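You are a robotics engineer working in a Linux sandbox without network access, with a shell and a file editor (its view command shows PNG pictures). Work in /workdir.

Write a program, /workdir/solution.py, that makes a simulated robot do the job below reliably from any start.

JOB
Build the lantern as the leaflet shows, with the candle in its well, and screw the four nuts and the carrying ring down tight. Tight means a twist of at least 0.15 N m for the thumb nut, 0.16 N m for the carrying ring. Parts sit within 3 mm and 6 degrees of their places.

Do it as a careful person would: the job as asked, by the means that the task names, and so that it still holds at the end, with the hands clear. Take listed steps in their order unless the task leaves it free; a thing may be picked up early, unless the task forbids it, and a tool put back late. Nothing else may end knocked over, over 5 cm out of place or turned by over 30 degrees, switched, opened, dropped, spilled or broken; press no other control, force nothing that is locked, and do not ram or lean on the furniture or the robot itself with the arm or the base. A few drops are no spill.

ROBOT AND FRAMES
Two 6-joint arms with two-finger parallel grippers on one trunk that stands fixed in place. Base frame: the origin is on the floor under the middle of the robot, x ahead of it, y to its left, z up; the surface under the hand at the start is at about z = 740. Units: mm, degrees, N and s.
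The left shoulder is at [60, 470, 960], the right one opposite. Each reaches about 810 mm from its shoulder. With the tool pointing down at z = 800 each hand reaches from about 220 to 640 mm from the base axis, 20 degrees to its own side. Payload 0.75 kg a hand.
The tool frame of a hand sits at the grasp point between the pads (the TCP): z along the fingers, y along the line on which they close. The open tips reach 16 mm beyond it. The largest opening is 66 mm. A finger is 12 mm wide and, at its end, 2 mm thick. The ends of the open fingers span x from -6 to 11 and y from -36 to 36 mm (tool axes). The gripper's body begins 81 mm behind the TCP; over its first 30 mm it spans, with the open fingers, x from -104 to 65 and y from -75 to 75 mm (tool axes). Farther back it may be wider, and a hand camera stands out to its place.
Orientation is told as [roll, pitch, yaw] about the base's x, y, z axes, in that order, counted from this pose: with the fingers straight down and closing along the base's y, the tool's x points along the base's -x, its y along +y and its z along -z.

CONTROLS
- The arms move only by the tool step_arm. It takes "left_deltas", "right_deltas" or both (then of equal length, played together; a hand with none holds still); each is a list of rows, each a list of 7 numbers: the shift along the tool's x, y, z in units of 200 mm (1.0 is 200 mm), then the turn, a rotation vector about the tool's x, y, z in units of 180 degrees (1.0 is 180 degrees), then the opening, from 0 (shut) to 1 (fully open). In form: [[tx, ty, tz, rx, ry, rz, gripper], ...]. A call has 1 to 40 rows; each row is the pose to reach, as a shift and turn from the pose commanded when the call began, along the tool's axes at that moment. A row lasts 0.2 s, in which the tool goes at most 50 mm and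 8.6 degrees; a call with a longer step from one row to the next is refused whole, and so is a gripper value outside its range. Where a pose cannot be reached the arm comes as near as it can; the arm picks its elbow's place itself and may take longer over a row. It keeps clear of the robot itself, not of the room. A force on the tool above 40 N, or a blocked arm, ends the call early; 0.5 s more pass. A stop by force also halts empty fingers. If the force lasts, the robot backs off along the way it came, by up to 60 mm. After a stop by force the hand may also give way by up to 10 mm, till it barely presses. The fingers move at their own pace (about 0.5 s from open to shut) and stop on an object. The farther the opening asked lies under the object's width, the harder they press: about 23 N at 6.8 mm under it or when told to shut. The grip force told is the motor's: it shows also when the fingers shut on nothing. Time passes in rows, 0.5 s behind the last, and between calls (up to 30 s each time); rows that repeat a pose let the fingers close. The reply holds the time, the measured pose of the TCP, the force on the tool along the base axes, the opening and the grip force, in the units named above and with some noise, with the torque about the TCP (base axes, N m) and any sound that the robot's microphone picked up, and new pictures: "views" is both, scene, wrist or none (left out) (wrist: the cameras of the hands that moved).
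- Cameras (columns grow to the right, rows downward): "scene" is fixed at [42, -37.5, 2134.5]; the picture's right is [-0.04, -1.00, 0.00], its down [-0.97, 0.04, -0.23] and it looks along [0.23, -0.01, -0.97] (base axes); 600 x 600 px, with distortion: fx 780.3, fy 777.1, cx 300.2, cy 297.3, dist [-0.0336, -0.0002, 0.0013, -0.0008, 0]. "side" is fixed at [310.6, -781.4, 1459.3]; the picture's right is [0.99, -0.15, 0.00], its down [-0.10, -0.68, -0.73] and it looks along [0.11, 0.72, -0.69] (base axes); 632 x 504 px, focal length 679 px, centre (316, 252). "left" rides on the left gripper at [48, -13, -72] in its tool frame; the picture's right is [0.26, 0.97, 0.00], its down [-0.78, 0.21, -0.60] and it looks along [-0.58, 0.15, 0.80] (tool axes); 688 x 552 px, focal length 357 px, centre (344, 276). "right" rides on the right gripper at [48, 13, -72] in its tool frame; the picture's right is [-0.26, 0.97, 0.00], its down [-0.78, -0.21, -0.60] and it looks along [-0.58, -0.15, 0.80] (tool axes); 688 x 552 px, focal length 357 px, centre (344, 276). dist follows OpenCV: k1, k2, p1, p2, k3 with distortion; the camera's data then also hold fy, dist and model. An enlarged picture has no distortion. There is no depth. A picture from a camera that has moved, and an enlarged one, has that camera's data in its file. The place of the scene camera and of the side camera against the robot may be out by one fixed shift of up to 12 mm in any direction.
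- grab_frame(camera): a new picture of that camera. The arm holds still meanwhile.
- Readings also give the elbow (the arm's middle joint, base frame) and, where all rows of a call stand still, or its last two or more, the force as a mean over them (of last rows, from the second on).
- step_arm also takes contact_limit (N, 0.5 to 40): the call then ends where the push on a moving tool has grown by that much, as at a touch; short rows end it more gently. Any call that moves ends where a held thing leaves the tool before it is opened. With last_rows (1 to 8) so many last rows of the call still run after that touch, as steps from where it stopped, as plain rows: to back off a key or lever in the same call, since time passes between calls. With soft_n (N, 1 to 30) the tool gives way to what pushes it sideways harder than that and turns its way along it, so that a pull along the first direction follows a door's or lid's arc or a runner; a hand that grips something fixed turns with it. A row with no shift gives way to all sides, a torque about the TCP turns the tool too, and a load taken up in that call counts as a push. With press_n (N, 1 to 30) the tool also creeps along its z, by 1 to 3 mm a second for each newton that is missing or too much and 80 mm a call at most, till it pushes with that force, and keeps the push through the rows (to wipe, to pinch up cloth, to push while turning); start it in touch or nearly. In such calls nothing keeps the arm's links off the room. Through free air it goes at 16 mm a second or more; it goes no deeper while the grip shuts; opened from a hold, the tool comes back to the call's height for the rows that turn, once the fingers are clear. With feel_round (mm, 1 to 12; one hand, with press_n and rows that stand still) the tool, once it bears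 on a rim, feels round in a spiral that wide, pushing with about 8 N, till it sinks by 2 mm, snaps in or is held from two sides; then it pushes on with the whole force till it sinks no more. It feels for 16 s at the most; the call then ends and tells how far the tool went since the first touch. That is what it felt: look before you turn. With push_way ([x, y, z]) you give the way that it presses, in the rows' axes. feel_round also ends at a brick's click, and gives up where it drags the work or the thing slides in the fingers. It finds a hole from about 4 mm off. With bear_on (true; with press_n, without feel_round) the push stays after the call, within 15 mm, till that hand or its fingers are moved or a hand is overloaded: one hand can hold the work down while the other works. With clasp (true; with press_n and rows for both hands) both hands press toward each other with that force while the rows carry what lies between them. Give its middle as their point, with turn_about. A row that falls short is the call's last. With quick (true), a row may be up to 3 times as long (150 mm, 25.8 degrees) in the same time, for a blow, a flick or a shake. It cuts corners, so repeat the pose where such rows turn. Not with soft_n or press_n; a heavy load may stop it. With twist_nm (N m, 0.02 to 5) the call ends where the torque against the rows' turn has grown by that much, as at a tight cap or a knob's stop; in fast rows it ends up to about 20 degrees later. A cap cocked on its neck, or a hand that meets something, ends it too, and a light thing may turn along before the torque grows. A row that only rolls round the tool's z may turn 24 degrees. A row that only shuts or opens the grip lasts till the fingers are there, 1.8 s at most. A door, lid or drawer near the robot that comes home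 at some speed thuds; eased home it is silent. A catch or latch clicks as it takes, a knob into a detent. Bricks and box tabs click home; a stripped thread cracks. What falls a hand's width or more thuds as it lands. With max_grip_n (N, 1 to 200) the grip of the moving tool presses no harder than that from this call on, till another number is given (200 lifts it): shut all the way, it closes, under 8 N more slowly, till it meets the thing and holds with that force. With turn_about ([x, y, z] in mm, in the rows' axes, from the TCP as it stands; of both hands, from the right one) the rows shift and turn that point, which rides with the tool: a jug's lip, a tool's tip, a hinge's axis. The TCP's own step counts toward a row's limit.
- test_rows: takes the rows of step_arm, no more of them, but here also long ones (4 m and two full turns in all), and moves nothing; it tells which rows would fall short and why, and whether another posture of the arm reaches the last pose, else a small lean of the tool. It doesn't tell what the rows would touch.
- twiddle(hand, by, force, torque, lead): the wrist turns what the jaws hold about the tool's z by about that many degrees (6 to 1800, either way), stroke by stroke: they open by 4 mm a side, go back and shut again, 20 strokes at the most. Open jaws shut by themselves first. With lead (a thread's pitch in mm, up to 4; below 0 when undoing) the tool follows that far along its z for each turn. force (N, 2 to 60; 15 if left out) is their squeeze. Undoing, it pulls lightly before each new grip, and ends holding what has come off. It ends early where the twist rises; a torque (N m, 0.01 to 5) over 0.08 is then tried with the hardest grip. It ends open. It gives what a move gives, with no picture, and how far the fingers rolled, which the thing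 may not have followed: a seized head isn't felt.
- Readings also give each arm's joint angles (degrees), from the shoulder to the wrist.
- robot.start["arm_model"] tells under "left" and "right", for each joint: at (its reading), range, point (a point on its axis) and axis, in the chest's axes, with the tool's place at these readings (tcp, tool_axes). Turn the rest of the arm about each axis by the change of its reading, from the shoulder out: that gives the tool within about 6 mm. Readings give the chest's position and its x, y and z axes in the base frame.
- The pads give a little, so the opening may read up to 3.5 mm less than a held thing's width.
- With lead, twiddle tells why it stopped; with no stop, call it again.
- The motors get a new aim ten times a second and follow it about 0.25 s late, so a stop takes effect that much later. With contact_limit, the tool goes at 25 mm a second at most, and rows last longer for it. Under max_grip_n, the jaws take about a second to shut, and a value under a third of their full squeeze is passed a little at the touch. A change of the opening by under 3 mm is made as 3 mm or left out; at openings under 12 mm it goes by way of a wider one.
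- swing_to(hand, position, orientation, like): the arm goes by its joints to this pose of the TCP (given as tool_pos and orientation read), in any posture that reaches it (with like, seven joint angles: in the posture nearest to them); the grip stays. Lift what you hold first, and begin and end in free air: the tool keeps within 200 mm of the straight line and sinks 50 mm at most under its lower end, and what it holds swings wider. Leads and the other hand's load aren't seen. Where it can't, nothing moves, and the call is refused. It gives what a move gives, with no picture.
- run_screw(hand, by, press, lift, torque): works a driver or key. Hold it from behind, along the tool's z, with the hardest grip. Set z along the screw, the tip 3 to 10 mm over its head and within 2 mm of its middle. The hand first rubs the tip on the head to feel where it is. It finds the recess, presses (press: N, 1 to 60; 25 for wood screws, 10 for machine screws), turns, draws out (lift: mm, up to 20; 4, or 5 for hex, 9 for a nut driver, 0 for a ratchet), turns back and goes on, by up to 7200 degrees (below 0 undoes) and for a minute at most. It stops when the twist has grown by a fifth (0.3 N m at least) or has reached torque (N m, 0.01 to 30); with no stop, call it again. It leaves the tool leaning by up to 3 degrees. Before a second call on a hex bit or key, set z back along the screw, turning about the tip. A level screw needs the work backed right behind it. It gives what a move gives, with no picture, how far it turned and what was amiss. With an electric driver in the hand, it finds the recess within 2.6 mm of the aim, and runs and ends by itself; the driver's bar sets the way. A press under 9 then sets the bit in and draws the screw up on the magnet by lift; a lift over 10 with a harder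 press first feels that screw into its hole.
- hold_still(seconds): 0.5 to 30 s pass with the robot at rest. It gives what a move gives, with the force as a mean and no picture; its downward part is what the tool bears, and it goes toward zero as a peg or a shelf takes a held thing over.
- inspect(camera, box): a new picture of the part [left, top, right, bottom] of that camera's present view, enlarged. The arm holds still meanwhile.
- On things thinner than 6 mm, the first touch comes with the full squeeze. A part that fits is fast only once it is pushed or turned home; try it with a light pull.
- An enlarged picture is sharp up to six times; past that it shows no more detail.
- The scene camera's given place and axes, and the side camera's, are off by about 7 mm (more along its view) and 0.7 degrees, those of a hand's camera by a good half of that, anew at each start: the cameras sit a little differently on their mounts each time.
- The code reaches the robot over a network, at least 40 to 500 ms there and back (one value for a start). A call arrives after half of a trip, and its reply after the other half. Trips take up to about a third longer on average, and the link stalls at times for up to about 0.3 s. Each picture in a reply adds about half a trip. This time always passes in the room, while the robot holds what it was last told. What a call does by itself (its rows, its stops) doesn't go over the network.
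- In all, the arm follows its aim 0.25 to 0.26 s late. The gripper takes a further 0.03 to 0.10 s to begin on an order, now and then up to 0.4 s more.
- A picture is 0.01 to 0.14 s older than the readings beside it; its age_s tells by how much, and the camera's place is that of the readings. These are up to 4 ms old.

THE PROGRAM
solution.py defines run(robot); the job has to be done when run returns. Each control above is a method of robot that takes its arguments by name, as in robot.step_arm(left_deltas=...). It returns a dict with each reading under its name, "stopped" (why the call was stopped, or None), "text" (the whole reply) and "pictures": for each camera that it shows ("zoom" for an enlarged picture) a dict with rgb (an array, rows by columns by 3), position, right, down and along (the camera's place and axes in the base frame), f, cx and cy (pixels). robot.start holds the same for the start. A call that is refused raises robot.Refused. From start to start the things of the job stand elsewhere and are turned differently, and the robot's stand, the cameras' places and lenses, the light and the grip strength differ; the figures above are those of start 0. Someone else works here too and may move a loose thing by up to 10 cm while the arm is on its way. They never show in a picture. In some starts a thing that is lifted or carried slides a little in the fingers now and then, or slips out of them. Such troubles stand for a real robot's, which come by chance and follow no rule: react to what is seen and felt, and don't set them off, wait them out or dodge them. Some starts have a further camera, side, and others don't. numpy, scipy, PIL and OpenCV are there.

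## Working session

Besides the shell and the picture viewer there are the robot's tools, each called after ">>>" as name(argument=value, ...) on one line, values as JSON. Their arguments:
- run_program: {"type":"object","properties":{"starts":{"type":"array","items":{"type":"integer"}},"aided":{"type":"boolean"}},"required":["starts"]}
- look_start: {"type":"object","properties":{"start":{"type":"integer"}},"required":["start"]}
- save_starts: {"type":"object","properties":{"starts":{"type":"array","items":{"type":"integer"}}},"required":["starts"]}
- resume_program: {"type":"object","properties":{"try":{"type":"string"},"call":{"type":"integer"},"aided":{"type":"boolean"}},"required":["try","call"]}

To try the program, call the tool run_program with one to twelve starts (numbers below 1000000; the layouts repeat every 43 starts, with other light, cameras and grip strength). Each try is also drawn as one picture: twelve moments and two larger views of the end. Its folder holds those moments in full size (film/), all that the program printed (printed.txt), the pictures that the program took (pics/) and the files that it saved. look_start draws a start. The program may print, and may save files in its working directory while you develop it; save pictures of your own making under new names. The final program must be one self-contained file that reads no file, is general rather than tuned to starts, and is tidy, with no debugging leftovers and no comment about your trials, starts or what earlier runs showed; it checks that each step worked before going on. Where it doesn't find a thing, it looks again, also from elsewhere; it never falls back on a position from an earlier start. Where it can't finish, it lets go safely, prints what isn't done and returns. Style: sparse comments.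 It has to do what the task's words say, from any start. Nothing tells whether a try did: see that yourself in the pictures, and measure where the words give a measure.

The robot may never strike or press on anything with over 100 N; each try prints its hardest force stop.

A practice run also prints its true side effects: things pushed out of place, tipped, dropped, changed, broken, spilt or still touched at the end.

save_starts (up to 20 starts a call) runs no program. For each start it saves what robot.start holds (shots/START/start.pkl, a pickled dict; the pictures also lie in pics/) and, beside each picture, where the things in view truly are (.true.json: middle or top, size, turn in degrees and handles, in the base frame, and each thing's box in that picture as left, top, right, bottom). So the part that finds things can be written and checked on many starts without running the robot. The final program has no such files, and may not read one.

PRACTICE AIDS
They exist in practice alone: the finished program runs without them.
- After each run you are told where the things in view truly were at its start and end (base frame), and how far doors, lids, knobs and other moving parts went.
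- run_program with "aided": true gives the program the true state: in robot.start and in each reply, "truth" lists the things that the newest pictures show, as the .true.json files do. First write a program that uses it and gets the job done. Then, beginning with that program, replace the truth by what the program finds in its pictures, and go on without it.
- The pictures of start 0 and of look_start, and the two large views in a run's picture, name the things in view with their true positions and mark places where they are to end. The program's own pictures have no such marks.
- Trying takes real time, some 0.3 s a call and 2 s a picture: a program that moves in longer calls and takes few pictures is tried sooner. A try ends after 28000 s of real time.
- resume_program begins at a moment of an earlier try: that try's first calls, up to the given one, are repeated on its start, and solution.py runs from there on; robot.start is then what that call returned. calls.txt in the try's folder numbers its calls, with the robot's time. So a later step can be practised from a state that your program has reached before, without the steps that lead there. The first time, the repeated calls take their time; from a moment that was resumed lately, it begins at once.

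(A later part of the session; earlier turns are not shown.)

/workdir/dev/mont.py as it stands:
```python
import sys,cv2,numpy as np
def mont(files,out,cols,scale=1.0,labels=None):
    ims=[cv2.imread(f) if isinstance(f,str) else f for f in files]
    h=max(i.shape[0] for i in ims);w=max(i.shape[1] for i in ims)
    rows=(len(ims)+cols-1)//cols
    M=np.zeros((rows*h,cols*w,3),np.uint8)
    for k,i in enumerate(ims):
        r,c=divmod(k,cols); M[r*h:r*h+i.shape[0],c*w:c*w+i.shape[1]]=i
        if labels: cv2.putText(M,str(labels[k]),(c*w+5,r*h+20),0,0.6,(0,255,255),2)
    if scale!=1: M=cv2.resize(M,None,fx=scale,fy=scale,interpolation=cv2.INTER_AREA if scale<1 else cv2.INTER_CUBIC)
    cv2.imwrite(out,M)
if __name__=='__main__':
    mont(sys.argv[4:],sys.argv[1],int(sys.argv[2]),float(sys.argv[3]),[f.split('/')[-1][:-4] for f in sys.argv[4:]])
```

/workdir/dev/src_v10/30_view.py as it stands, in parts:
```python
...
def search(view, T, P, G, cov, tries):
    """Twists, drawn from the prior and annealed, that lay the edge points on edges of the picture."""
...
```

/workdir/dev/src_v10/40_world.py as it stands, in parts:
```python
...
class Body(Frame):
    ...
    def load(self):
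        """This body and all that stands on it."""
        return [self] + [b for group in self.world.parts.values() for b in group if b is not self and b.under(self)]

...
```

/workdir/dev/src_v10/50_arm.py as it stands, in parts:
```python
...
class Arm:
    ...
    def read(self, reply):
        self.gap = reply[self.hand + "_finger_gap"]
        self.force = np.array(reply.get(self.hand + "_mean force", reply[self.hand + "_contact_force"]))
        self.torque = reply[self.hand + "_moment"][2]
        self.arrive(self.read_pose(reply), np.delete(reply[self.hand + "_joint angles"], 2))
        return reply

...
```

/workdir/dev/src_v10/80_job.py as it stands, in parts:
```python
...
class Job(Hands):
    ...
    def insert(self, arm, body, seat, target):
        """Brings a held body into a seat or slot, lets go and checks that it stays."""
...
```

View /workdir/view/a.png

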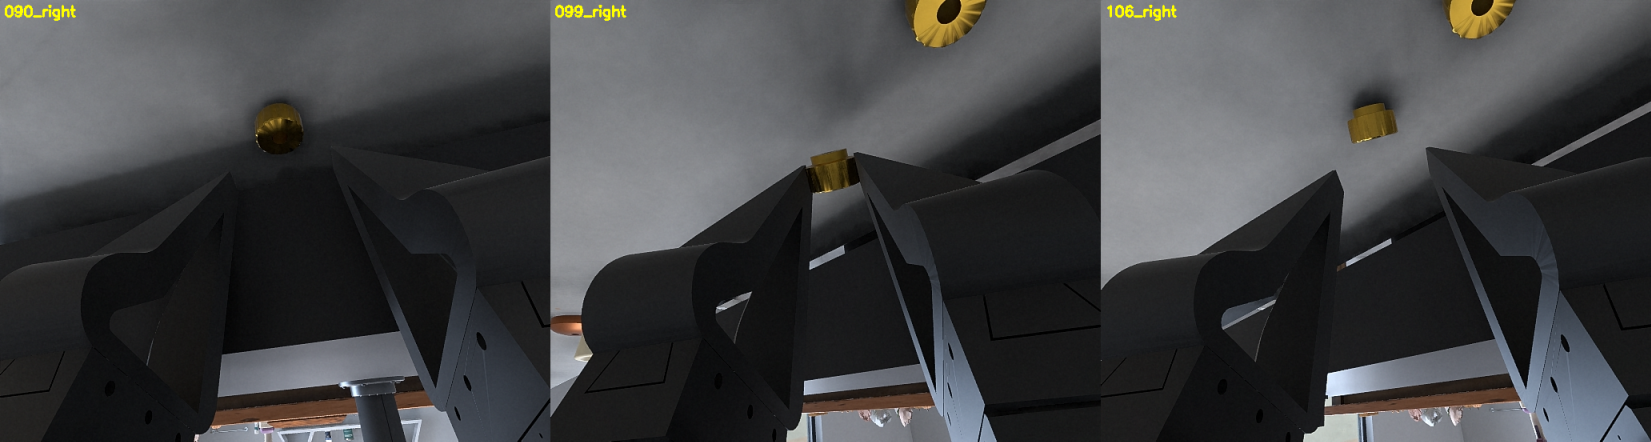

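```bash
cd /workdir; python3 - <<'EOF'
import glob,json,os,sys
sys.path.insert(0,'dev')
from mont import mont
fs=sorted(glob.glob('runs/039_start125/pics/*_[lr]*.json'),key=lambda f:int(os.path.basename(f).split('_')[0]))
low=[i for i,f in enumerate(fs) if json.load(open(f))['position'][2]<900 and int(os.path.basename(f).split('_')[0])>420]
print([os.path.basename(fs[i]) for i in low])
sel=sorted({j for i in low for j in range(i,i+4) if j<len(fs)})
P=[fs[i][:-5]+'.png' for i in sel]
mont(P,'view/a.png',7,0.34,[os.path.basename(p)[:-4] for p in P])
EOF
```

```text
['469_right.json', '493_left.json', '514_right.json', '659_right.json', '805_right.json', '978_right.json', '987_right.json', '993_right.json', '997_left.json', '1166_right.json', '1172_right.json', '1178_right.json', '1180_right.json']
```

View /workdir/view/a.png

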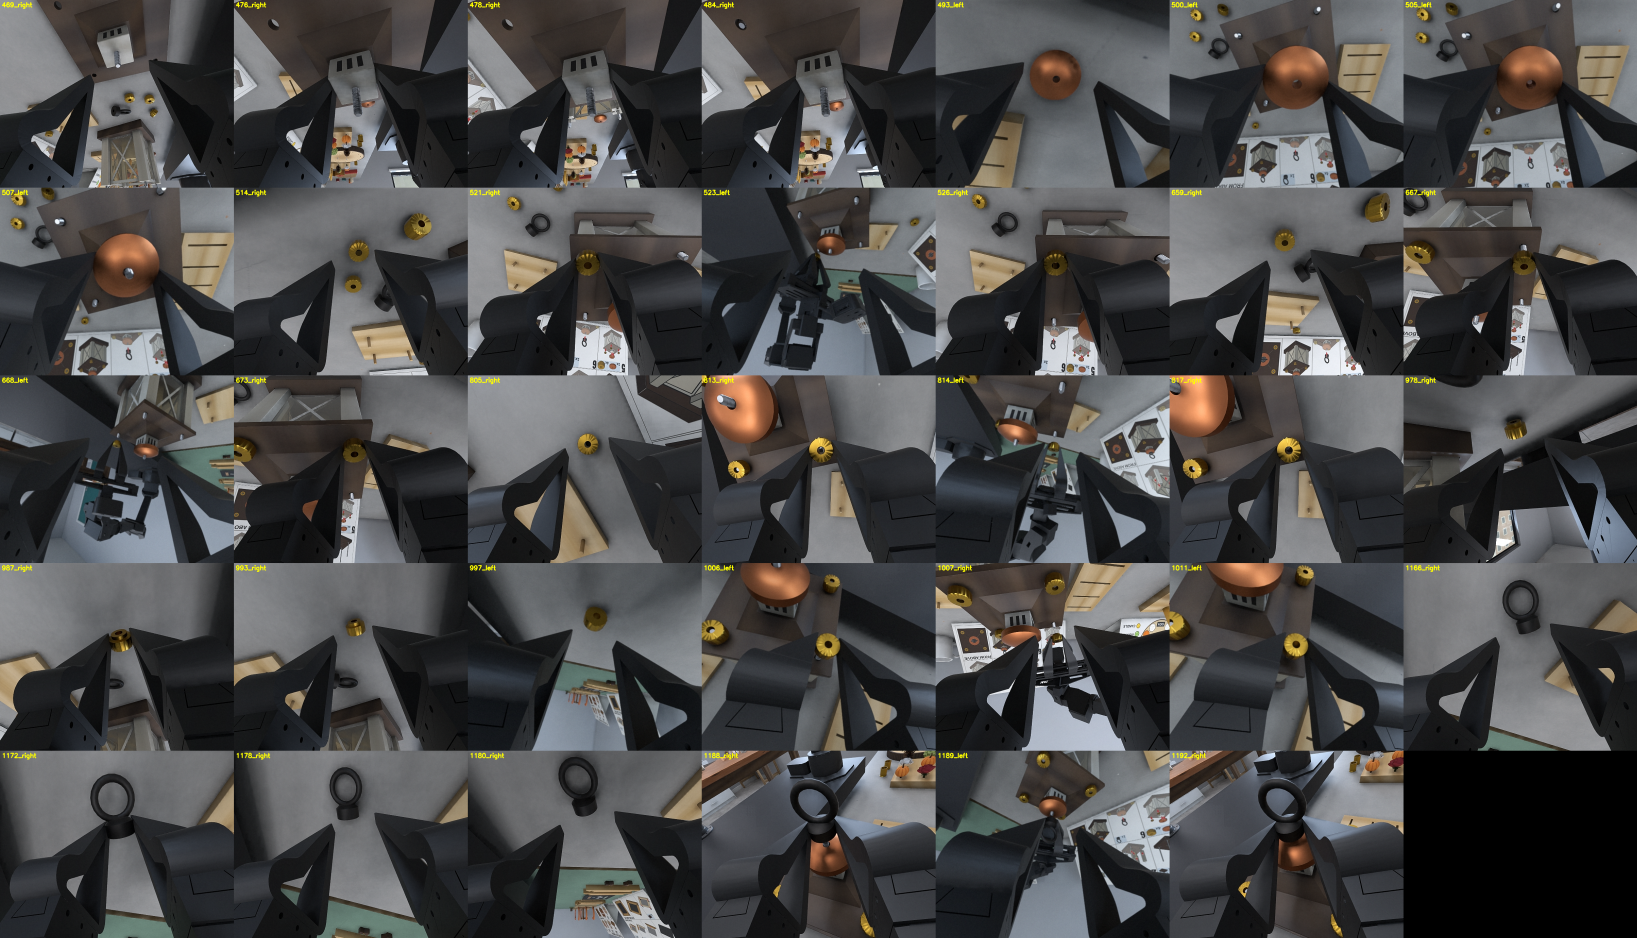

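```bash
cd /workdir; cat > dev/picmap.py <<'EOF'
import sys,glob,os
run=sys.argv[1]; a,b=int(sys.argv[2]),int(sys.argv[3])
fs=sorted([os.path.basename(f) for f in glob.glob(f'/workdir/runs/{run}/pics/*.png') if not os.path.basename(f).startswith('000')],key=lambda f:int(f.split('_')[0]))
it=iter(fs); out=[]; last=0
for l in open(f'/workdir/runs/{run}/calls.txt'):
    n,t,_,k=l.split()[:4]
    p=next(it) if k in('grab_frame','inspect') else ''
    out.append((n,t,round(float(t)-last,1),k,p)); last=float(t)
idx=[i for i,o in enumerate(out) if o[4] and a<=int(o[4].split('_')[0])<=b]
for o in out[idx[0]-2:idx[-1]+2]: print(*o)
EOF
python3 dev/picmap.py 039_start125 978 1007; echo; python3 dev/picmap.py 039_start56 100 122
```

```text
918 1471.9 9.4 step_arm 
919 1479.3 7.4 step_arm 
920 1479.4 0.1 grab_frame 978_right.png
921 1481.2 1.8 step_arm 
922 1482.3 1.1 step_arm 
923 1483.3 1.0 step_arm 
924 1484.3 1.0 step_arm 
925 1485.5 1.2 step_arm 
926 1486.7 1.2 step_arm 
927 1490.3 3.6 step_arm 
928 1490.5 0.2 grab_frame 987_right.png
929 1492.0 1.5 step_arm 
930 1493.6 1.6 step_arm 
931 1494.4 0.8 step_arm 
932 1495.6 1.2 step_arm 
933 1496.8 1.2 step_arm 
934 1496.8 0.0 grab_frame 993_right.png
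935 1502.7 5.9 step_arm 
936 1510.3 7.6 step_arm 
937 1512.3 2.0 step_arm 
938 1512.4 0.1 grab_frame 997_left.png
939 1513.8 1.4 step_arm 
940 1515.0 1.2 step_arm 
941 1516.0 1.0 step_arm 
942 1517.0 1.0 step_arm 
943 1518.2 1.2 step_arm 
944 1519.4 1.2 step_arm 
945 1526.2 6.8 step_arm 
946 1533.5 7.3 step_arm 
947 1533.6 0.1 grab_frame 1006_left.png
948 1533.9 0.3 grab_frame 1007_right.png
949 1535.2 1.3 step_arm 

75 155.3 0.4 grab_frame 097_left.png
76 162.2 6.9 step_arm 
77 162.7 0.5 grab_frame 100_right.png
78 163.5 0.8 grab_frame 101_left.png
79 165.5 2.0 step_arm 
80 166.9 1.4 step_arm 
81 168.3 1.4 step_arm 
82 169.7 1.4 step_arm 
83 171.1 1.4 step_arm 
84 172.6 1.5 step_arm 
85 174.2 1.6 step_arm 
86 181.5 7.3 step_arm 
87 182.6 1.1 step_arm 
88 184.1 1.5 step_arm 
89 185.3 1.2 step_arm 
90 186.8 1.5 step_arm 
91 188.6 1.8 step_arm 
92 189.1 0.5 grab_frame 117_left.png
93 190.1 1.0 grab_frame 118_right.png
94 198.3 8.2 step_arm 
95 198.8 0.5 grab_frame 121_scene.png
96 199.5 0.7 inspect 122_zoom.png
97 207.5 8.0 step_arm 
```

```bash
cd /workdir; python3 dev/picmap.py 039_start125 70 110; echo; python3 dev/picmap.py 039_start125 514 540;  echo; python3 dev/picmap.py 039_start125 659 690; echo; python3 dev/picmap.py 039_start125 805 830
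```

```text
55 81.1 0.3 inspect 067_zoom.png
56 92.4 11.3 step_arm 
57 92.4 0.0 grab_frame 070_right.png
58 93.6 1.2 step_arm 
59 94.6 1.0 step_arm 
60 95.6 1.0 step_arm 
61 96.6 1.0 step_arm 
62 97.8 1.2 step_arm 
63 98.9 1.1 step_arm 
64 101.1 2.2 step_arm 
65 101.2 0.1 grab_frame 079_right.png
66 102.8 1.6 step_arm 
67 104.4 1.6 step_arm 
68 105.1 0.7 step_arm 
69 106.3 1.2 step_arm 
70 107.5 1.2 step_arm 
71 107.6 0.1 grab_frame 086_right.png
72 116.2 8.6 step_arm 
73 118.0 1.8 step_arm 
74 118.1 0.1 grab_frame 090_right.png
75 119.4 1.3 step_arm 
76 120.6 1.2 step_arm 
77 121.8 1.2 step_arm 
78 122.9 1.1 step_arm 
79 124.5 1.6 step_arm 
80 126.2 1.7 step_arm 
81 129.2 3.0 step_arm 
82 129.3 0.1 grab_frame 099_right.png
83 131.1 1.8 step_arm 
84 133.1 2.0 step_arm 
85 133.9 0.8 step_arm 
86 136.3 2.4 step_arm 
87 137.5 1.2 step_arm 
88 137.6 0.1 grab_frame 106_right.png
89 153.0 15.4 step_arm 
90 159.0 6.0 step_arm 
91 159.1 0.1 grab_frame 110_left.png
92 166.9 7.8 step_arm 

466 769.0 6.3 step_arm 
467 775.2 6.2 step_arm 
468 775.3 0.1 grab_frame 514_right.png
469 776.6 1.3 step_arm 
470 777.8 1.2 step_arm 
471 779.0 1.2 step_arm 
472 780.2 1.2 step_arm 
473 783.2 3.0 step_arm 
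474 788.5 5.3 step_arm 
475 788.6 0.1 grab_frame 521_right.png
476 788.9 0.3 grab_frame 523_left.png
477 790.0 1.1 step_arm 
478 793.8 3.8 step_arm 
479 793.9 0.1 grab_frame 526_right.png
480 794.2 0.3 grab_frame 527_left.png
481 795.1 0.9 step_arm 
482 796.2 1.1 step_arm 
483 797.6 1.4 step_arm 
484 797.7 0.1 grab_frame 531_right.png
485 798.0 0.3 grab_frame 532_left.png
486 803.0 5.0 step_arm 
487 809.7 6.7 step_arm 
488 809.7 0.0 grab_frame 535_right.png
489 811.1 1.4 step_arm 

606 985.0 1.9 step_arm 
607 991.8 6.8 step_arm 
608 991.9 0.1 grab_frame 659_right.png
609 993.3 1.4 step_arm 
610 994.5 1.2 step_arm 
611 995.5 1.0 step_arm 
612 996.6 1.1 step_arm 
613 997.9 1.3 step_arm 
614 1001.5 3.6 step_arm 
615 1007.6 6.1 step_arm 
616 1007.7 0.1 grab_frame 667_right.png
617 1008.6 0.9 grab_frame 668_left.png
618 1009.7 1.1 step_arm 
619 1010.7 1.0 step_arm 
620 1011.6 0.9 step_arm 
621 1015.5 3.9 step_arm 
622 1015.5 0.0 grab_frame 673_right.png
623 1016.3 0.8 grab_frame 674_left.png
624 1017.2 0.9 step_arm 
625 1018.4 1.2 step_arm 
626 1019.8 1.4 step_arm 
627 1019.9 0.1 grab_frame 678_right.png
628 1020.2 0.3 grab_frame 679_left.png
629 1027.4 7.2 step_arm 
630 1035.0 7.6 step_arm 
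631 1036.2 1.2 step_arm 
632 1036.2 0.0 grab_frame 684_left.png
633 1037.5 1.3 step_arm 

748 1211.5 5.5 step_arm 
749 1219.0 7.5 step_arm 
750 1219.0 0.0 grab_frame 805_right.png
751 1220.2 1.2 step_arm 
752 1221.2 1.0 step_arm 
753 1222.2 1.0 step_arm 
754 1223.4 1.2 step_arm 
755 1224.5 1.1 step_arm 
756 1227.6 3.1 step_arm 
757 1233.1 5.5 step_arm 
758 1233.2 0.1 grab_frame 813_right.png
759 1233.5 0.3 grab_frame 814_left.png
760 1234.6 1.1 step_arm 
761 1238.2 3.6 step_arm 
762 1238.3 0.1 grab_frame 817_right.png
763 1238.7 0.4 grab_frame 818_left.png
764 1240.2 1.5 step_arm 
765 1240.3 0.1 grab_frame 820_right.png
766 1240.6 0.3 grab_frame 821_left.png
767 1241.7 1.1 step_arm 
768 1242.7 1.0 step_arm 
769 1246.4 3.7 step_arm 
770 1246.5 0.1 grab_frame 825_right.png
771 1246.8 0.3 grab_frame 826_left.png
772 1248.3 1.5 step_arm 
773 1248.4 0.1 grab_frame 828_right.png
774 1248.7 0.3 grab_frame 829_left.png
775 1249.8 1.1 step_arm 
```

```bash
cd /workdir; cp solution.py dev/final_v10.py; md5sum solution.py dev/final_v10.py dev/sol.py; cat > solution.py <<'EOF'
import sys; sys.path.insert(0,'/workdir/dev')
import mont
def run(robot):
    print(robot.start["stopped"]); print(robot.start["text"][:1500])
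EOF
```

```text
bec840e112ceaee740f8d67a15f7439f  solution.py
bec840e112ceaee740f8d67a15f7439f  dev/final_v10.py
bec840e112ceaee740f8d67a15f7439f  dev/sol.py
```

>>> resume_program(try="039_start125", call=79, aided=true)

```text
start 125: the program ran to its end; ended at 125 s after 0 calls; force stops 0; side effects: ln nut2 is still touched; picture: runs/040_start125/film.png
truly, at the start (base frame, mm): lantern base middle [467.0, 83.0, 819.0], turned 103.0 degrees; grooved corner post middle [410.0, -80.0, 810.0], turned -90.0 degrees; lantern pane middle [330.0, 250.0, 803.0], turned -90.0 degrees; grooved corner post middle [480.0, -80.0, 810.0], turned 0.0 degrees; lantern pane middle [380.0, 250.0, 803.0], turned -90.0 degrees; grooved corner post middle [410.0, -150.0, 810.0], turned 0.0 degrees; lantern pane middle [430.0, 250.0, 803.0], turned -90.0 degrees; grooved corner post middle [480.0, -150.0, 810.0], turned 90.0 degrees; lantern pane middle [480.0, 250.0, 803.0], turned -90.0 degrees; flameless pillar candle middle [238.0, 182.0, 778.0], turned 124.0 degrees; lantern roof middle [286.0, -276.0, 774.0], turned -178.0 degrees; copper cowl middle [246.0, 333.0, 748.0], turned 26.0 degrees; thumb nut middle [245.0, -131.0, 746.0], turned 171.0 degrees; thumb nut middle [184.0, 32.0, 746.0], turned -135.0 degrees; thumb nut middle [544.0, -44.0, 746.0], turned -112.0 degrees; thumb nut middle [217.0, 97.0, 746.0], turned 153.0 degrees
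truly, at the end (base frame, mm): lantern base middle [467.0, 83.0, 819.0], turned 103.0 degrees; grooved corner post middle [410.0, -80.0, 810.0], turned -90.0 degrees; lantern pane middle [330.0, 250.0, 803.0], turned -90.0 degrees; grooved corner post middle [480.0, -80.0, 810.0], turned 0.0 degrees; lantern pane middle [380.0, 250.0, 803.0], turned -90.0 degrees; grooved corner post middle [410.0, -150.0, 810.0], turned 0.0 degrees; lantern pane middle [430.0, 250.0, 803.0], turned -90.0 degrees; grooved corner post middle [480.0, -150.0, 810.0], turned 90.0 degrees; lantern pane middle [480.0, 250.0, 803.0], turned -90.0 degrees; flameless pillar candle middle [238.0, 182.0, 778.0], turned 124.0 degrees; lantern roof middle [286.0, -276.0, 774.0], turned -178.0 degrees; copper cowl middle [246.0, 333.0, 748.0], turned 26.0 degrees; thumb nut middle [245.0, -131.0, 746.0], turned 171.0 degrees; thumb nut middle [187.0, 14.0, 796.0], turned -148.0 degrees; thumb nut middle [544.0, -44.0, 746.0], turned -112.0 degrees; thumb nut middle [286.0, -147.0, 746.0], turned 170.0 degrees
stopped in row 5 (right hand): the arm was blocked; the commanded pose is now the measured one
time_s: 124.5
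left_tool_pos: [126.1, 658.0, 1115.5]
left_orientation: [6.2, -7.0, 19.8]
left_contact_force: [0.3, -0.4, -0.3]
left_moment: [-0.03, -0.02, 0.0]
left_finger_gap: 66.0
left_grip_force: 0.1
left_joint angles: [-72.4, -35.1, 0.0, 111.0, 1.7, 94.9, -52.0]
left_elbow: [23.0, 351.9, 1239.8]
right_tool_pos: [192.8, 10.1, 819.0]
right_orientation: [8.9, -26.5, 175.4]
right_contact_force: [0.9, 1.5, 0.2]
right_moment: [-0.08, -0.01, 0.03]
right_finger_gap: 18.4
right_grip_force: 32.6
right_joint angles: [66.1, 51.1, 0.0, 59.8, 21.4, 87.6, -115.9]
right_elbow: [169.8, -221.9, 1102.1]
right joints allow a turn about the tool's z of: [30.0, -30.0]
chest position: [0.1, -0.0, 959.9]
chest axes: [[1.0, 0.0, 0.0], [0.0, 1.0, 0.0], [0.0, 0.0, 1.0]]
stops so far: 1
stopped in row 5 (right hand): the arm was blocked; the commanded pose is now the measured one
```

>>> resume_program(try="039_start56", call=86, aided=true)

```text
start 56: the program ran to its end; ended at 182 s after 0 calls; force stops 0; side effects: ln base is still touched; picture: runs/041_start56/film.png
truly, at the start (base frame, mm): lantern base middle [491.0, -41.0, 819.0], turned -7.0 degrees; grooved corner post middle [460.0, -230.0, 810.0], turned -90.0 degrees; lantern pane middle [380.0, 100.0, 803.0], turned -90.0 degrees; grooved corner post middle [530.0, -230.0, 810.0], turned 0.0 degrees; lantern pane middle [430.0, 100.0, 803.0], turned -90.0 degrees; grooved corner post middle [460.0, -300.0, 810.0], turned 0.0 degrees; lantern pane middle [480.0, 100.0, 803.0], turned -90.0 degrees; grooved corner post middle [530.0, -300.0, 810.0], turned 90.0 degrees; lantern pane middle [530.0, 100.0, 803.0], turned -90.0 degrees; flameless pillar candle middle [285.0, 260.0, 778.0], turned -50.0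 degrees; lantern roof middle [435.0, -428.0, 774.0], turned -88.0 degrees; copper cowl middle [344.0, -52.0, 748.0], turned 150.0 degrees; thumb nut middle [643.0, -344.0, 746.0], turned 82.0 degrees; thumb nut middle [502.0, -154.0, 746.0], turned 141.0 degrees; thumb nut middle [586.0, -211.0, 746.0], turned -178.0 degrees; thumb nut middle [233.0, -344.0, 746.0], turned -122.0 degrees
truly, at the end (base frame, mm): lantern base middle [325.0, -48.0, 835.0], turned 1.0 degrees; grooved corner post middle [460.0, -230.0, 810.0], turned -90.0 degrees; lantern pane middle [380.0, 100.0, 803.0], turned -90.0 degrees; grooved corner post middle [530.0, -230.0, 810.0], turned 0.0 degrees; lantern pane middle [430.0, 100.0, 803.0], turned -90.0 degrees; grooved corner post middle [460.0, -300.0, 810.0], turned 0.0 degrees; lantern pane middle [480.0, 100.0, 803.0], turned -90.0 degrees; grooved corner post middle [530.0, -300.0, 810.0], turned 90.0 degrees; lantern pane middle [530.0, 100.0, 803.0], turned -90.0 degrees; flameless pillar candle middle [285.0, 260.0, 778.0], turned -50.0 degrees; lantern roof middle [435.0, -428.0, 774.0], turned -88.0 degrees; copper cowl middle [327.0, -255.0, 748.0], turned 120.0 degrees; thumb nut middle [643.0, -344.0, 746.0], turned 82.0 degrees; thumb nut middle [502.0, -154.0, 746.0], turned 141.0 degrees; thumb nut middle [586.0, -211.0, 746.0], turned -178.0 degrees; thumb nut middle [233.0, -344.0, 746.0], turned -122.0 degrees
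stopped in row 29 (right hand): the held thing left the tool; the commanded pose is now the measured one
time_s: 181.5
left_tool_pos: [278.9, -1.5, 907.5]
left_orientation: [-0.5, 21.8, 164.0]
left_contact_force: [0.9, 0.7, -0.9]
left_moment: [0.06, -0.11, 0.04]
left_finger_gap: 4.9
left_grip_force: 30.8
left_joint angles: [72.0, 28.2, 0.0, 81.9, -21.3, 59.5, -114.7]
left_elbow: [120.0, 285.0, 1196.0]
right_tool_pos: [385.7, -117.3, 915.2]
right_orientation: [-0.3, 22.3, -78.6]
right_contact_force: [-0.9, -0.6, -1.1]
right_moment: [0.05, -0.02, -0.05]
right_finger_gap: 0.0
right_grip_force: 24.6
right_joint angles: [39.2, 21.4, 0.0, 91.7, 23.4, 58.5, 106.8]
right_elbow: [188.0, -365.9, 1218.0]
left joints allow a turn about the tool's z of: [60.0, -290.0]
right joints allow a turn about the tool's z of: [60.0, -280.0]
chest position: [0.1, -0.0, 960.0]
chest axes: [[1.0, 0.0, 0.0], [0.0, 1.0, 0.0], [0.0, 0.0, 1.0]]
stopped in row 29 (right hand): the held thing left the tool; the commanded pose is now the measured one
```

```bash
cd /workdir; cp dev/final_v10.py solution.py; ls runs/038_start74 | grep -v "^v[0-9]\|^ck"; grep -l "left the tool" runs/*/*.txt 2>/dev/null | head -60; cat dev/chaos.py dev/drv_chaos.py; cat dev/lg
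```

```text
calls.txt
film
film.png
log.txt
pics
printed.txt
solution.py
runs/025_start0/log.txt
runs/025_start15/log.txt
runs/025_start3/log.txt
runs/025_start8/log.txt
runs/027_start19/log.txt
runs/031_start17/log.txt
runs/031_start22/log.txt
runs/032_start38/log.txt
runs/032_start40/log.txt
runs/032_start7/log.txt
runs/033_start36/log.txt
runs/034_start20/log.txt
runs/035_start14/log.txt
runs/035_start18/log.txt
runs/035_start25/log.txt
runs/035_start33/log.txt
runs/035_start38/log.txt
runs/036_start34/log.txt
runs/036_start39/log.txt
runs/038_start74/log.txt
runs/041_start56/printed.txt
# drops small parts on purpose, to practise the recovery
from hj import *
def chaos(job,plan,skip=('candle','pane'),screw=False):
    """plan: kind -> list of fractions of the way at which the part is let fall"""
    ins=Job.insert
    def insert(s,arm,body,seat,target):
        todo=plan.get(body.kind,[])
        if todo and not getattr(body,'fell',0) and seat in s.seats[body.kind]:
            f=todo.pop(0); body.fell=1
            s.lift(arm,body)
            goal=shifted(target,(seat.T[2,3]+seat.entry+12-target[2,3])*Z)@inv(body.local)
            if f>1: goal=shifted(goal,s.base.T[:3,:3]@(-np.sign(seat.local[:3,3])*((22,0,0) if f>1.5 else (0,30,0))))
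            path=arm.curve(route(arm,arm.solve(goal),Relief(s.world)))
            k=max(1,int(min(f,1)*len(path))); arm.play(path[:k]); L('CHAOS drop',body.kind,np.round(body.p),'lean',lean_of(body.T)); print('drop',body.kind,np.round(body.p))
            arm.grip(min(arm.width+8,66)); f>1 and arm.rise(30); arm.grip(0); arm.play(path[k:]+path[-1:]); s.check_hold(arm,body)
        return ins(s,arm,body,seat,target)
    Job.insert=insert
    Job.unfinished=lambda s:[x for k,v in s.seats.items() if k not in skip for x in v if not (x.done if screw else x.body)]
def base_slip(fraction):
    orig=sol.play; state={'n':1}
    def play_(paths,free=True,**k):
        if state['n'] and len(paths)==2 and not free and all(a.gripping for a in paths):
            state['n']=0; n=max(3,int(fraction*len(next(iter(paths.values())))))
            orig({a:p[:n] for a,p in paths.items()},free,**k); a=list(paths)[int(fraction*10)%2]; a.grip(25); a.rise(45); a.grip(0); print('base slip'); return 'slip'
        return orig(paths,free,**k)
    sol.play=play_
import sys; sys.path.insert(0,'/workdir/dev')
from chaos import *
def run(robot):
    D.left=14
    job=begin(robot)
    r=np.random.default_rng(int(abs(robot.start['left_tool_pos'][0])*10))
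    chaos(job,{'post':list(r.uniform(.15,.75,3)),'candle':[r.uniform(.3,.7)]},skip=('pane','roof','cowl','nut','ring'))
    base_slip(r.uniform(.2,.7))
    finish(job)
#!/bin/bash
# lg RUN [from] [to] [-s]: log without step lines (or with, -s), between call numbers
awk -v a=${2:-0} -v b=${3:-99999} -v s=$4 '/^#[0-9]/{n=substr($1,2)+0; if(s&&n>=a&&n<=b){$2="";print}; next} /! stops so far/{next} n>=a&&n<=b{ sub(/^ +/,""); print (s?"":n" ") $0}' /workdir/runs/$1/log.txt | sed -E 's/, /,/g; s/\.0([],])/\1/g' | cut -c1-${W:-200}
```

```bash
cd /workdir; python3 - <<'EOF'
import glob,re
for f in sorted(glob.glob('runs/*/log.txt')):
    L=open(f).read().split('\n')
    for i,l in enumerate(L):
        if 'left the tool' in l and not l.strip().startswith('!'):
            ctx=[x.strip() for x in L[max(0,i-60):i] if x.strip().startswith('PLAN') or x.strip().startswith('> ')]
            plan=[c for c in ctx if c.startswith('PLAN')]
            prev=[x for x in L[max(0,i-4):i] if x.startswith('#')]
            print(f.split('/')[1],'|',(plan[-1][:30] if plan else ''),'|',ctx[-1][:25] if ctx else '','\n    ',prev[-1][:130] if prev else '','\n    ',l[:210])
EOF
```

```text
(no output)
```

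```bash
cd /workdir; grep -n -B6 "left the tool" runs/038_start74/log.txt | cut -c1-220; grep -c "left the tool" runs/*/log.txt | grep -v ":0"
```

```text
165-  LOOK r v159 roof:0.98/45 post:0.79/129 | at [579.6, -244.8, 810.0] y91 true [580.0, -250.0, 810.0] z750.0 y90 t0
166-#160 [407] R  5r [16.4, 8.1, 65.9, 0.1, -0.3, -2.1, 40.0] -> t249.4 [578.9, -244.7, 830.3] [-3.8, -12.1, 7.2] F[-0.3, 0.0, 1.4] M[-0.01, 0.07, 0.01] gap 40.3 g0.1
167-#161 [408] R  3r [-1.1, -4.7, 4.9, 0.4, -0.2, 0.1, 40.0] -> t250.6 [579.9, -246.9, 825.7] [-4.6, -12.2, 7.6] F[-0.9, -0.5, 1.7] M[-0.03, 0.06, 0.03] gap 40.3 g0.0
168-#162 [409] R  2r [0.0, 0.0, 0.0, 0.0, 0.0, 0.0, 0.0] -> t251.8 [580.1, -247.0, 825.4] [-4.5, -12.2, 7.5] F[-1.22, -0.32, 2.22] M[-0.01, 0.07, 0.0] gap 21.4 g26.8
169-#163 [412] R  4r [-13.5, -1.7, -47.7, -0.6, -1.3, 0.3, 0.0] -> t253.2 [579.3, -247.4, 853.1] [-4.6, -11.8, 7.6] F[0.5, 0.0, -2.0] M[0.03, -0.06, -0.02] gap 21.4 g27.0
170-#164 [414] R  17r [124.5, 255.5, -173.9, -14.0, -2.6, -69.1, 0.0] -> t257.2 [408.5, -14.4, 1002.3] [-4.6, -9.5, 72.9] F[-0.6, -0.1, -0.2] M[-0.05, 0.0, 0.01] gap 0.0 g19.6
171:      ! heard: thud | stopped in row 15 (right hand): the held thing left the tool; the commanded pose is now the measured one
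runs/025_start0/log.txt:2
runs/025_start15/log.txt:1
runs/025_start3/log.txt:1
runs/025_start8/log.txt:1
runs/027_start19/log.txt:2
runs/031_start17/log.txt:2
runs/031_start22/log.txt:5
runs/032_start38/log.txt:1
runs/032_start40/log.txt:1
runs/032_start7/log.txt:4
runs/033_start36/log.txt:1
runs/034_start20/log.txt:1
runs/035_start14/log.txt:3
runs/035_start18/log.txt:1
runs/035_start25/log.txt:1
runs/035_start33/log.txt:1
runs/035_start38/log.txt:1
runs/036_start34/log.txt:1
runs/036_start39/log.txt:1
runs/038_start74/log.txt:1
```

```bash
cd /workdir; python3 - <<'EOF'
import glob,re
for f in sorted(glob.glob('runs/*/log.txt')):
    L=open(f).read().split('\n')
    for i,l in enumerate(L):
        if 'left the tool' in l:
            ctx=[x.strip() for x in L[max(0,i-200):i] if x.strip().startswith('PLAN') or x.strip().startswith('> ')]
            plan=[c for c in ctx if c.startswith('PLAN')]
            prev=[x for x in L[max(0,i-4):i] if x.startswith('#')]
            p=prev[-1]
            m=re.search(r'(#\d+).*?(\d+r).*?-> t\S+ (\[.*?\])',p)
            print(f.split('/')[1],'|',(plan[-1][5:16] if plan else ''),'|',ctx[-1][:22] if ctx else '','|',m and m.groups(),re.search(r'gap \S+',p).group(0),'|',re.sub(r'\(.*','',l.strip()))
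EOF
```

```text
025_start0 | nut right c | > screw nut | ('#637', '4r', '[353.8, -75.7, 908.9]') gap 0.0 | ! stopped in row 4 
025_start0 | nut right c | > screw nut | ('#738', '4r', '[230.8, 24.5, 908.7]') gap 0.0 | ! stopped in row 4 
025_start15 | ring right  | > set_down right ring | ('#990', '6r', '[388.5, -163.8, 767.0]') gap 0.0 | ! stopped in row 1 
025_start3 | nut right c | > screw nut | ('#826', '4r', '[337.7, -106.8, 912.2]') gap 0.0 | ! stopped in row 3 
025_start8 | pane left c | > enter left pane pane | ('#268', '35r', '[460.1, 215.9, 886.5]') gap 0.0 | ! left hand out of reach, approached as far as the arm can: row 3 
027_start19 | ring right  | PLAN ring right cost 2 | ('#1702', '3r', '[308.7, -300.3, 784.8]') gap 0.0 | ! stopped in row 3 
027_start19 | ring right  | PLAN ring right cost 1 | ('#1731', '25r', '[399.4, -419.0, 974.5]') gap 0.0 | ! heard: thud | stopped in row 7 
031_start17 | cowl left c | PLAN cowl left cost 1. | ('#392', '20r', '[545.9, 340.4, 779.5]') gap 0.0 | ! stopped in row 1 
031_start17 | nut right c | > screw nut | ('#1288', '4r', '[369.5, 34.7, 911.0]') gap 0.0 | ! stopped in row 4 
031_start22 | cowl left c | PLAN cowl left cost 1. | ('#447', '17r', '[292.1, 66.1, 1029.3]') gap 0.0 | ! heard: thud | stopped in row 13 
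031_start22 |  | > screw nut | ('#1188', '4r', '[324.0, 22.3, 912.0]') gap 0.0 | ! stopped in row 4 
031_start22 |  | > screw nut | ('#1235', '4r', '[324.7, 28.5, 909.9]') gap 0.0 | ! stopped in row 4 
031_start22 |  |  | ('#1303', '4r', '[322.9, 38.4, 909.9]') gap 0.0 | ! stopped in row 1 
031_start22 | nut right c | > screw nut | ('#1496', '4r', '[224.9, 35.3, 911.8]') gap 0.0 | ! stopped in row 4 
032_start38 | nut right c | PLAN nut right cost 0. | ('#702', '13r', '[363.8, -181.3, 963.6]') gap 0.0 | ! heard: thud | stopped in row 7 
032_start40 | nut right c | PLAN nut right cost 3. | ('#456', '21r', '[254.6, -241.8, 960.7]') gap 0.0 | ! heard: thud | stopped in row 7 
032_start7 |  |  | ('#734', '4r', '[469.0, 112.5, 905.5]') gap 0.0 | ! stopped in row 4 
032_start7 | nut right c | > screw nut | ('#947', '4r', '[319.5, 108.6, 906.6]') gap 0.0 | ! stopped in row 4 
032_start7 |  | > screw nut | ('#1002', '4r', '[315.4, 102.0, 907.9]') gap 0.0 | ! stopped in row 4 
032_start7 |  | > screw nut | ('#1061', '4r', '[310.5, 95.9, 907.2]') gap 0.0 | ! stopped in row 4 
033_start36 | nut left co | PLAN nut left cost 13. | ('#1136', '33r', '[445.1, -28.0, 954.9]') gap 0.0 | ! heard: thud | stopped in row 8 
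034_start20 | roof right  | PLAN roof right cost 0 | ('#229', '3r', '[367.2, -375.4, 803.1]') gap 4.6 | ! stopped in row 3 
035_start14 |  |  | ('#1156', '4r', '[251.2, -60.3, 908.2]') gap 0.0 | ! stopped in row 4 
035_start14 | nut left co | > screw nut | ('#1332', '4r', '[362.5, -72.0, 909.9]') gap 0.0 | ! stopped in row 4 
035_start14 |  | > screw nut | ('#1372', '4r', '[367.3, -73.1, 908.6]') gap 0.0 | ! stopped in row 4 
035_start18 |  |  | ('#667', '4r', '[244.2, -135.7, 907.7]') gap 0.0 | ! stopped in row 4 
035_start25 | cowl left c | PLAN cowl left cost 0. | ('#431', '18r', '[412.5, 270.9, 1008.0]') gap 0.0 | ! heard: thud | stopped in row 8 
035_start33 | post right  | PLAN post right cost 1 | ('#186', '15r', '[497.1, -150.5, 1011.8]') gap 0.0 | ! heard: thud | stopped in row 6 
035_start38 | nut left co | > move_base | ('#84', '35r', '[466.8, 63.9, 899.2]') gap 5.2 | ! stopped in row 15 
036_start34 | candle left | > set_down left candle | ('#488', '3r', '[244.5, 114.5, 800.5]') gap 0.0 | ! stopped in row 3 
036_start39 | candle left | PLAN candle left cost  | ('#451', '16r', '[346.6, 16.5, 984.0]') gap 0.0 | ! heard: thud | stopped in row 7 
038_start74 | post right  | PLAN post right cost 2 | ('#164', '17r', '[408.5, -14.4, 1002.3]') gap 0.0 | ! heard: thud | stopped in row 15 
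```

```bash
cd /workdir; cmp dev/sol.py dev/final_v10.py && cp dev/drv_full.py solution.py; cat solution.py; df -h /workdir | tail -1
```

```text
import sys; sys.path.insert(0,'/workdir/dev')
from hj import *
def run(robot):
    D.left=12
    finish(begin(robot))
/dev/vda        252G   16G   66G  20% /
```

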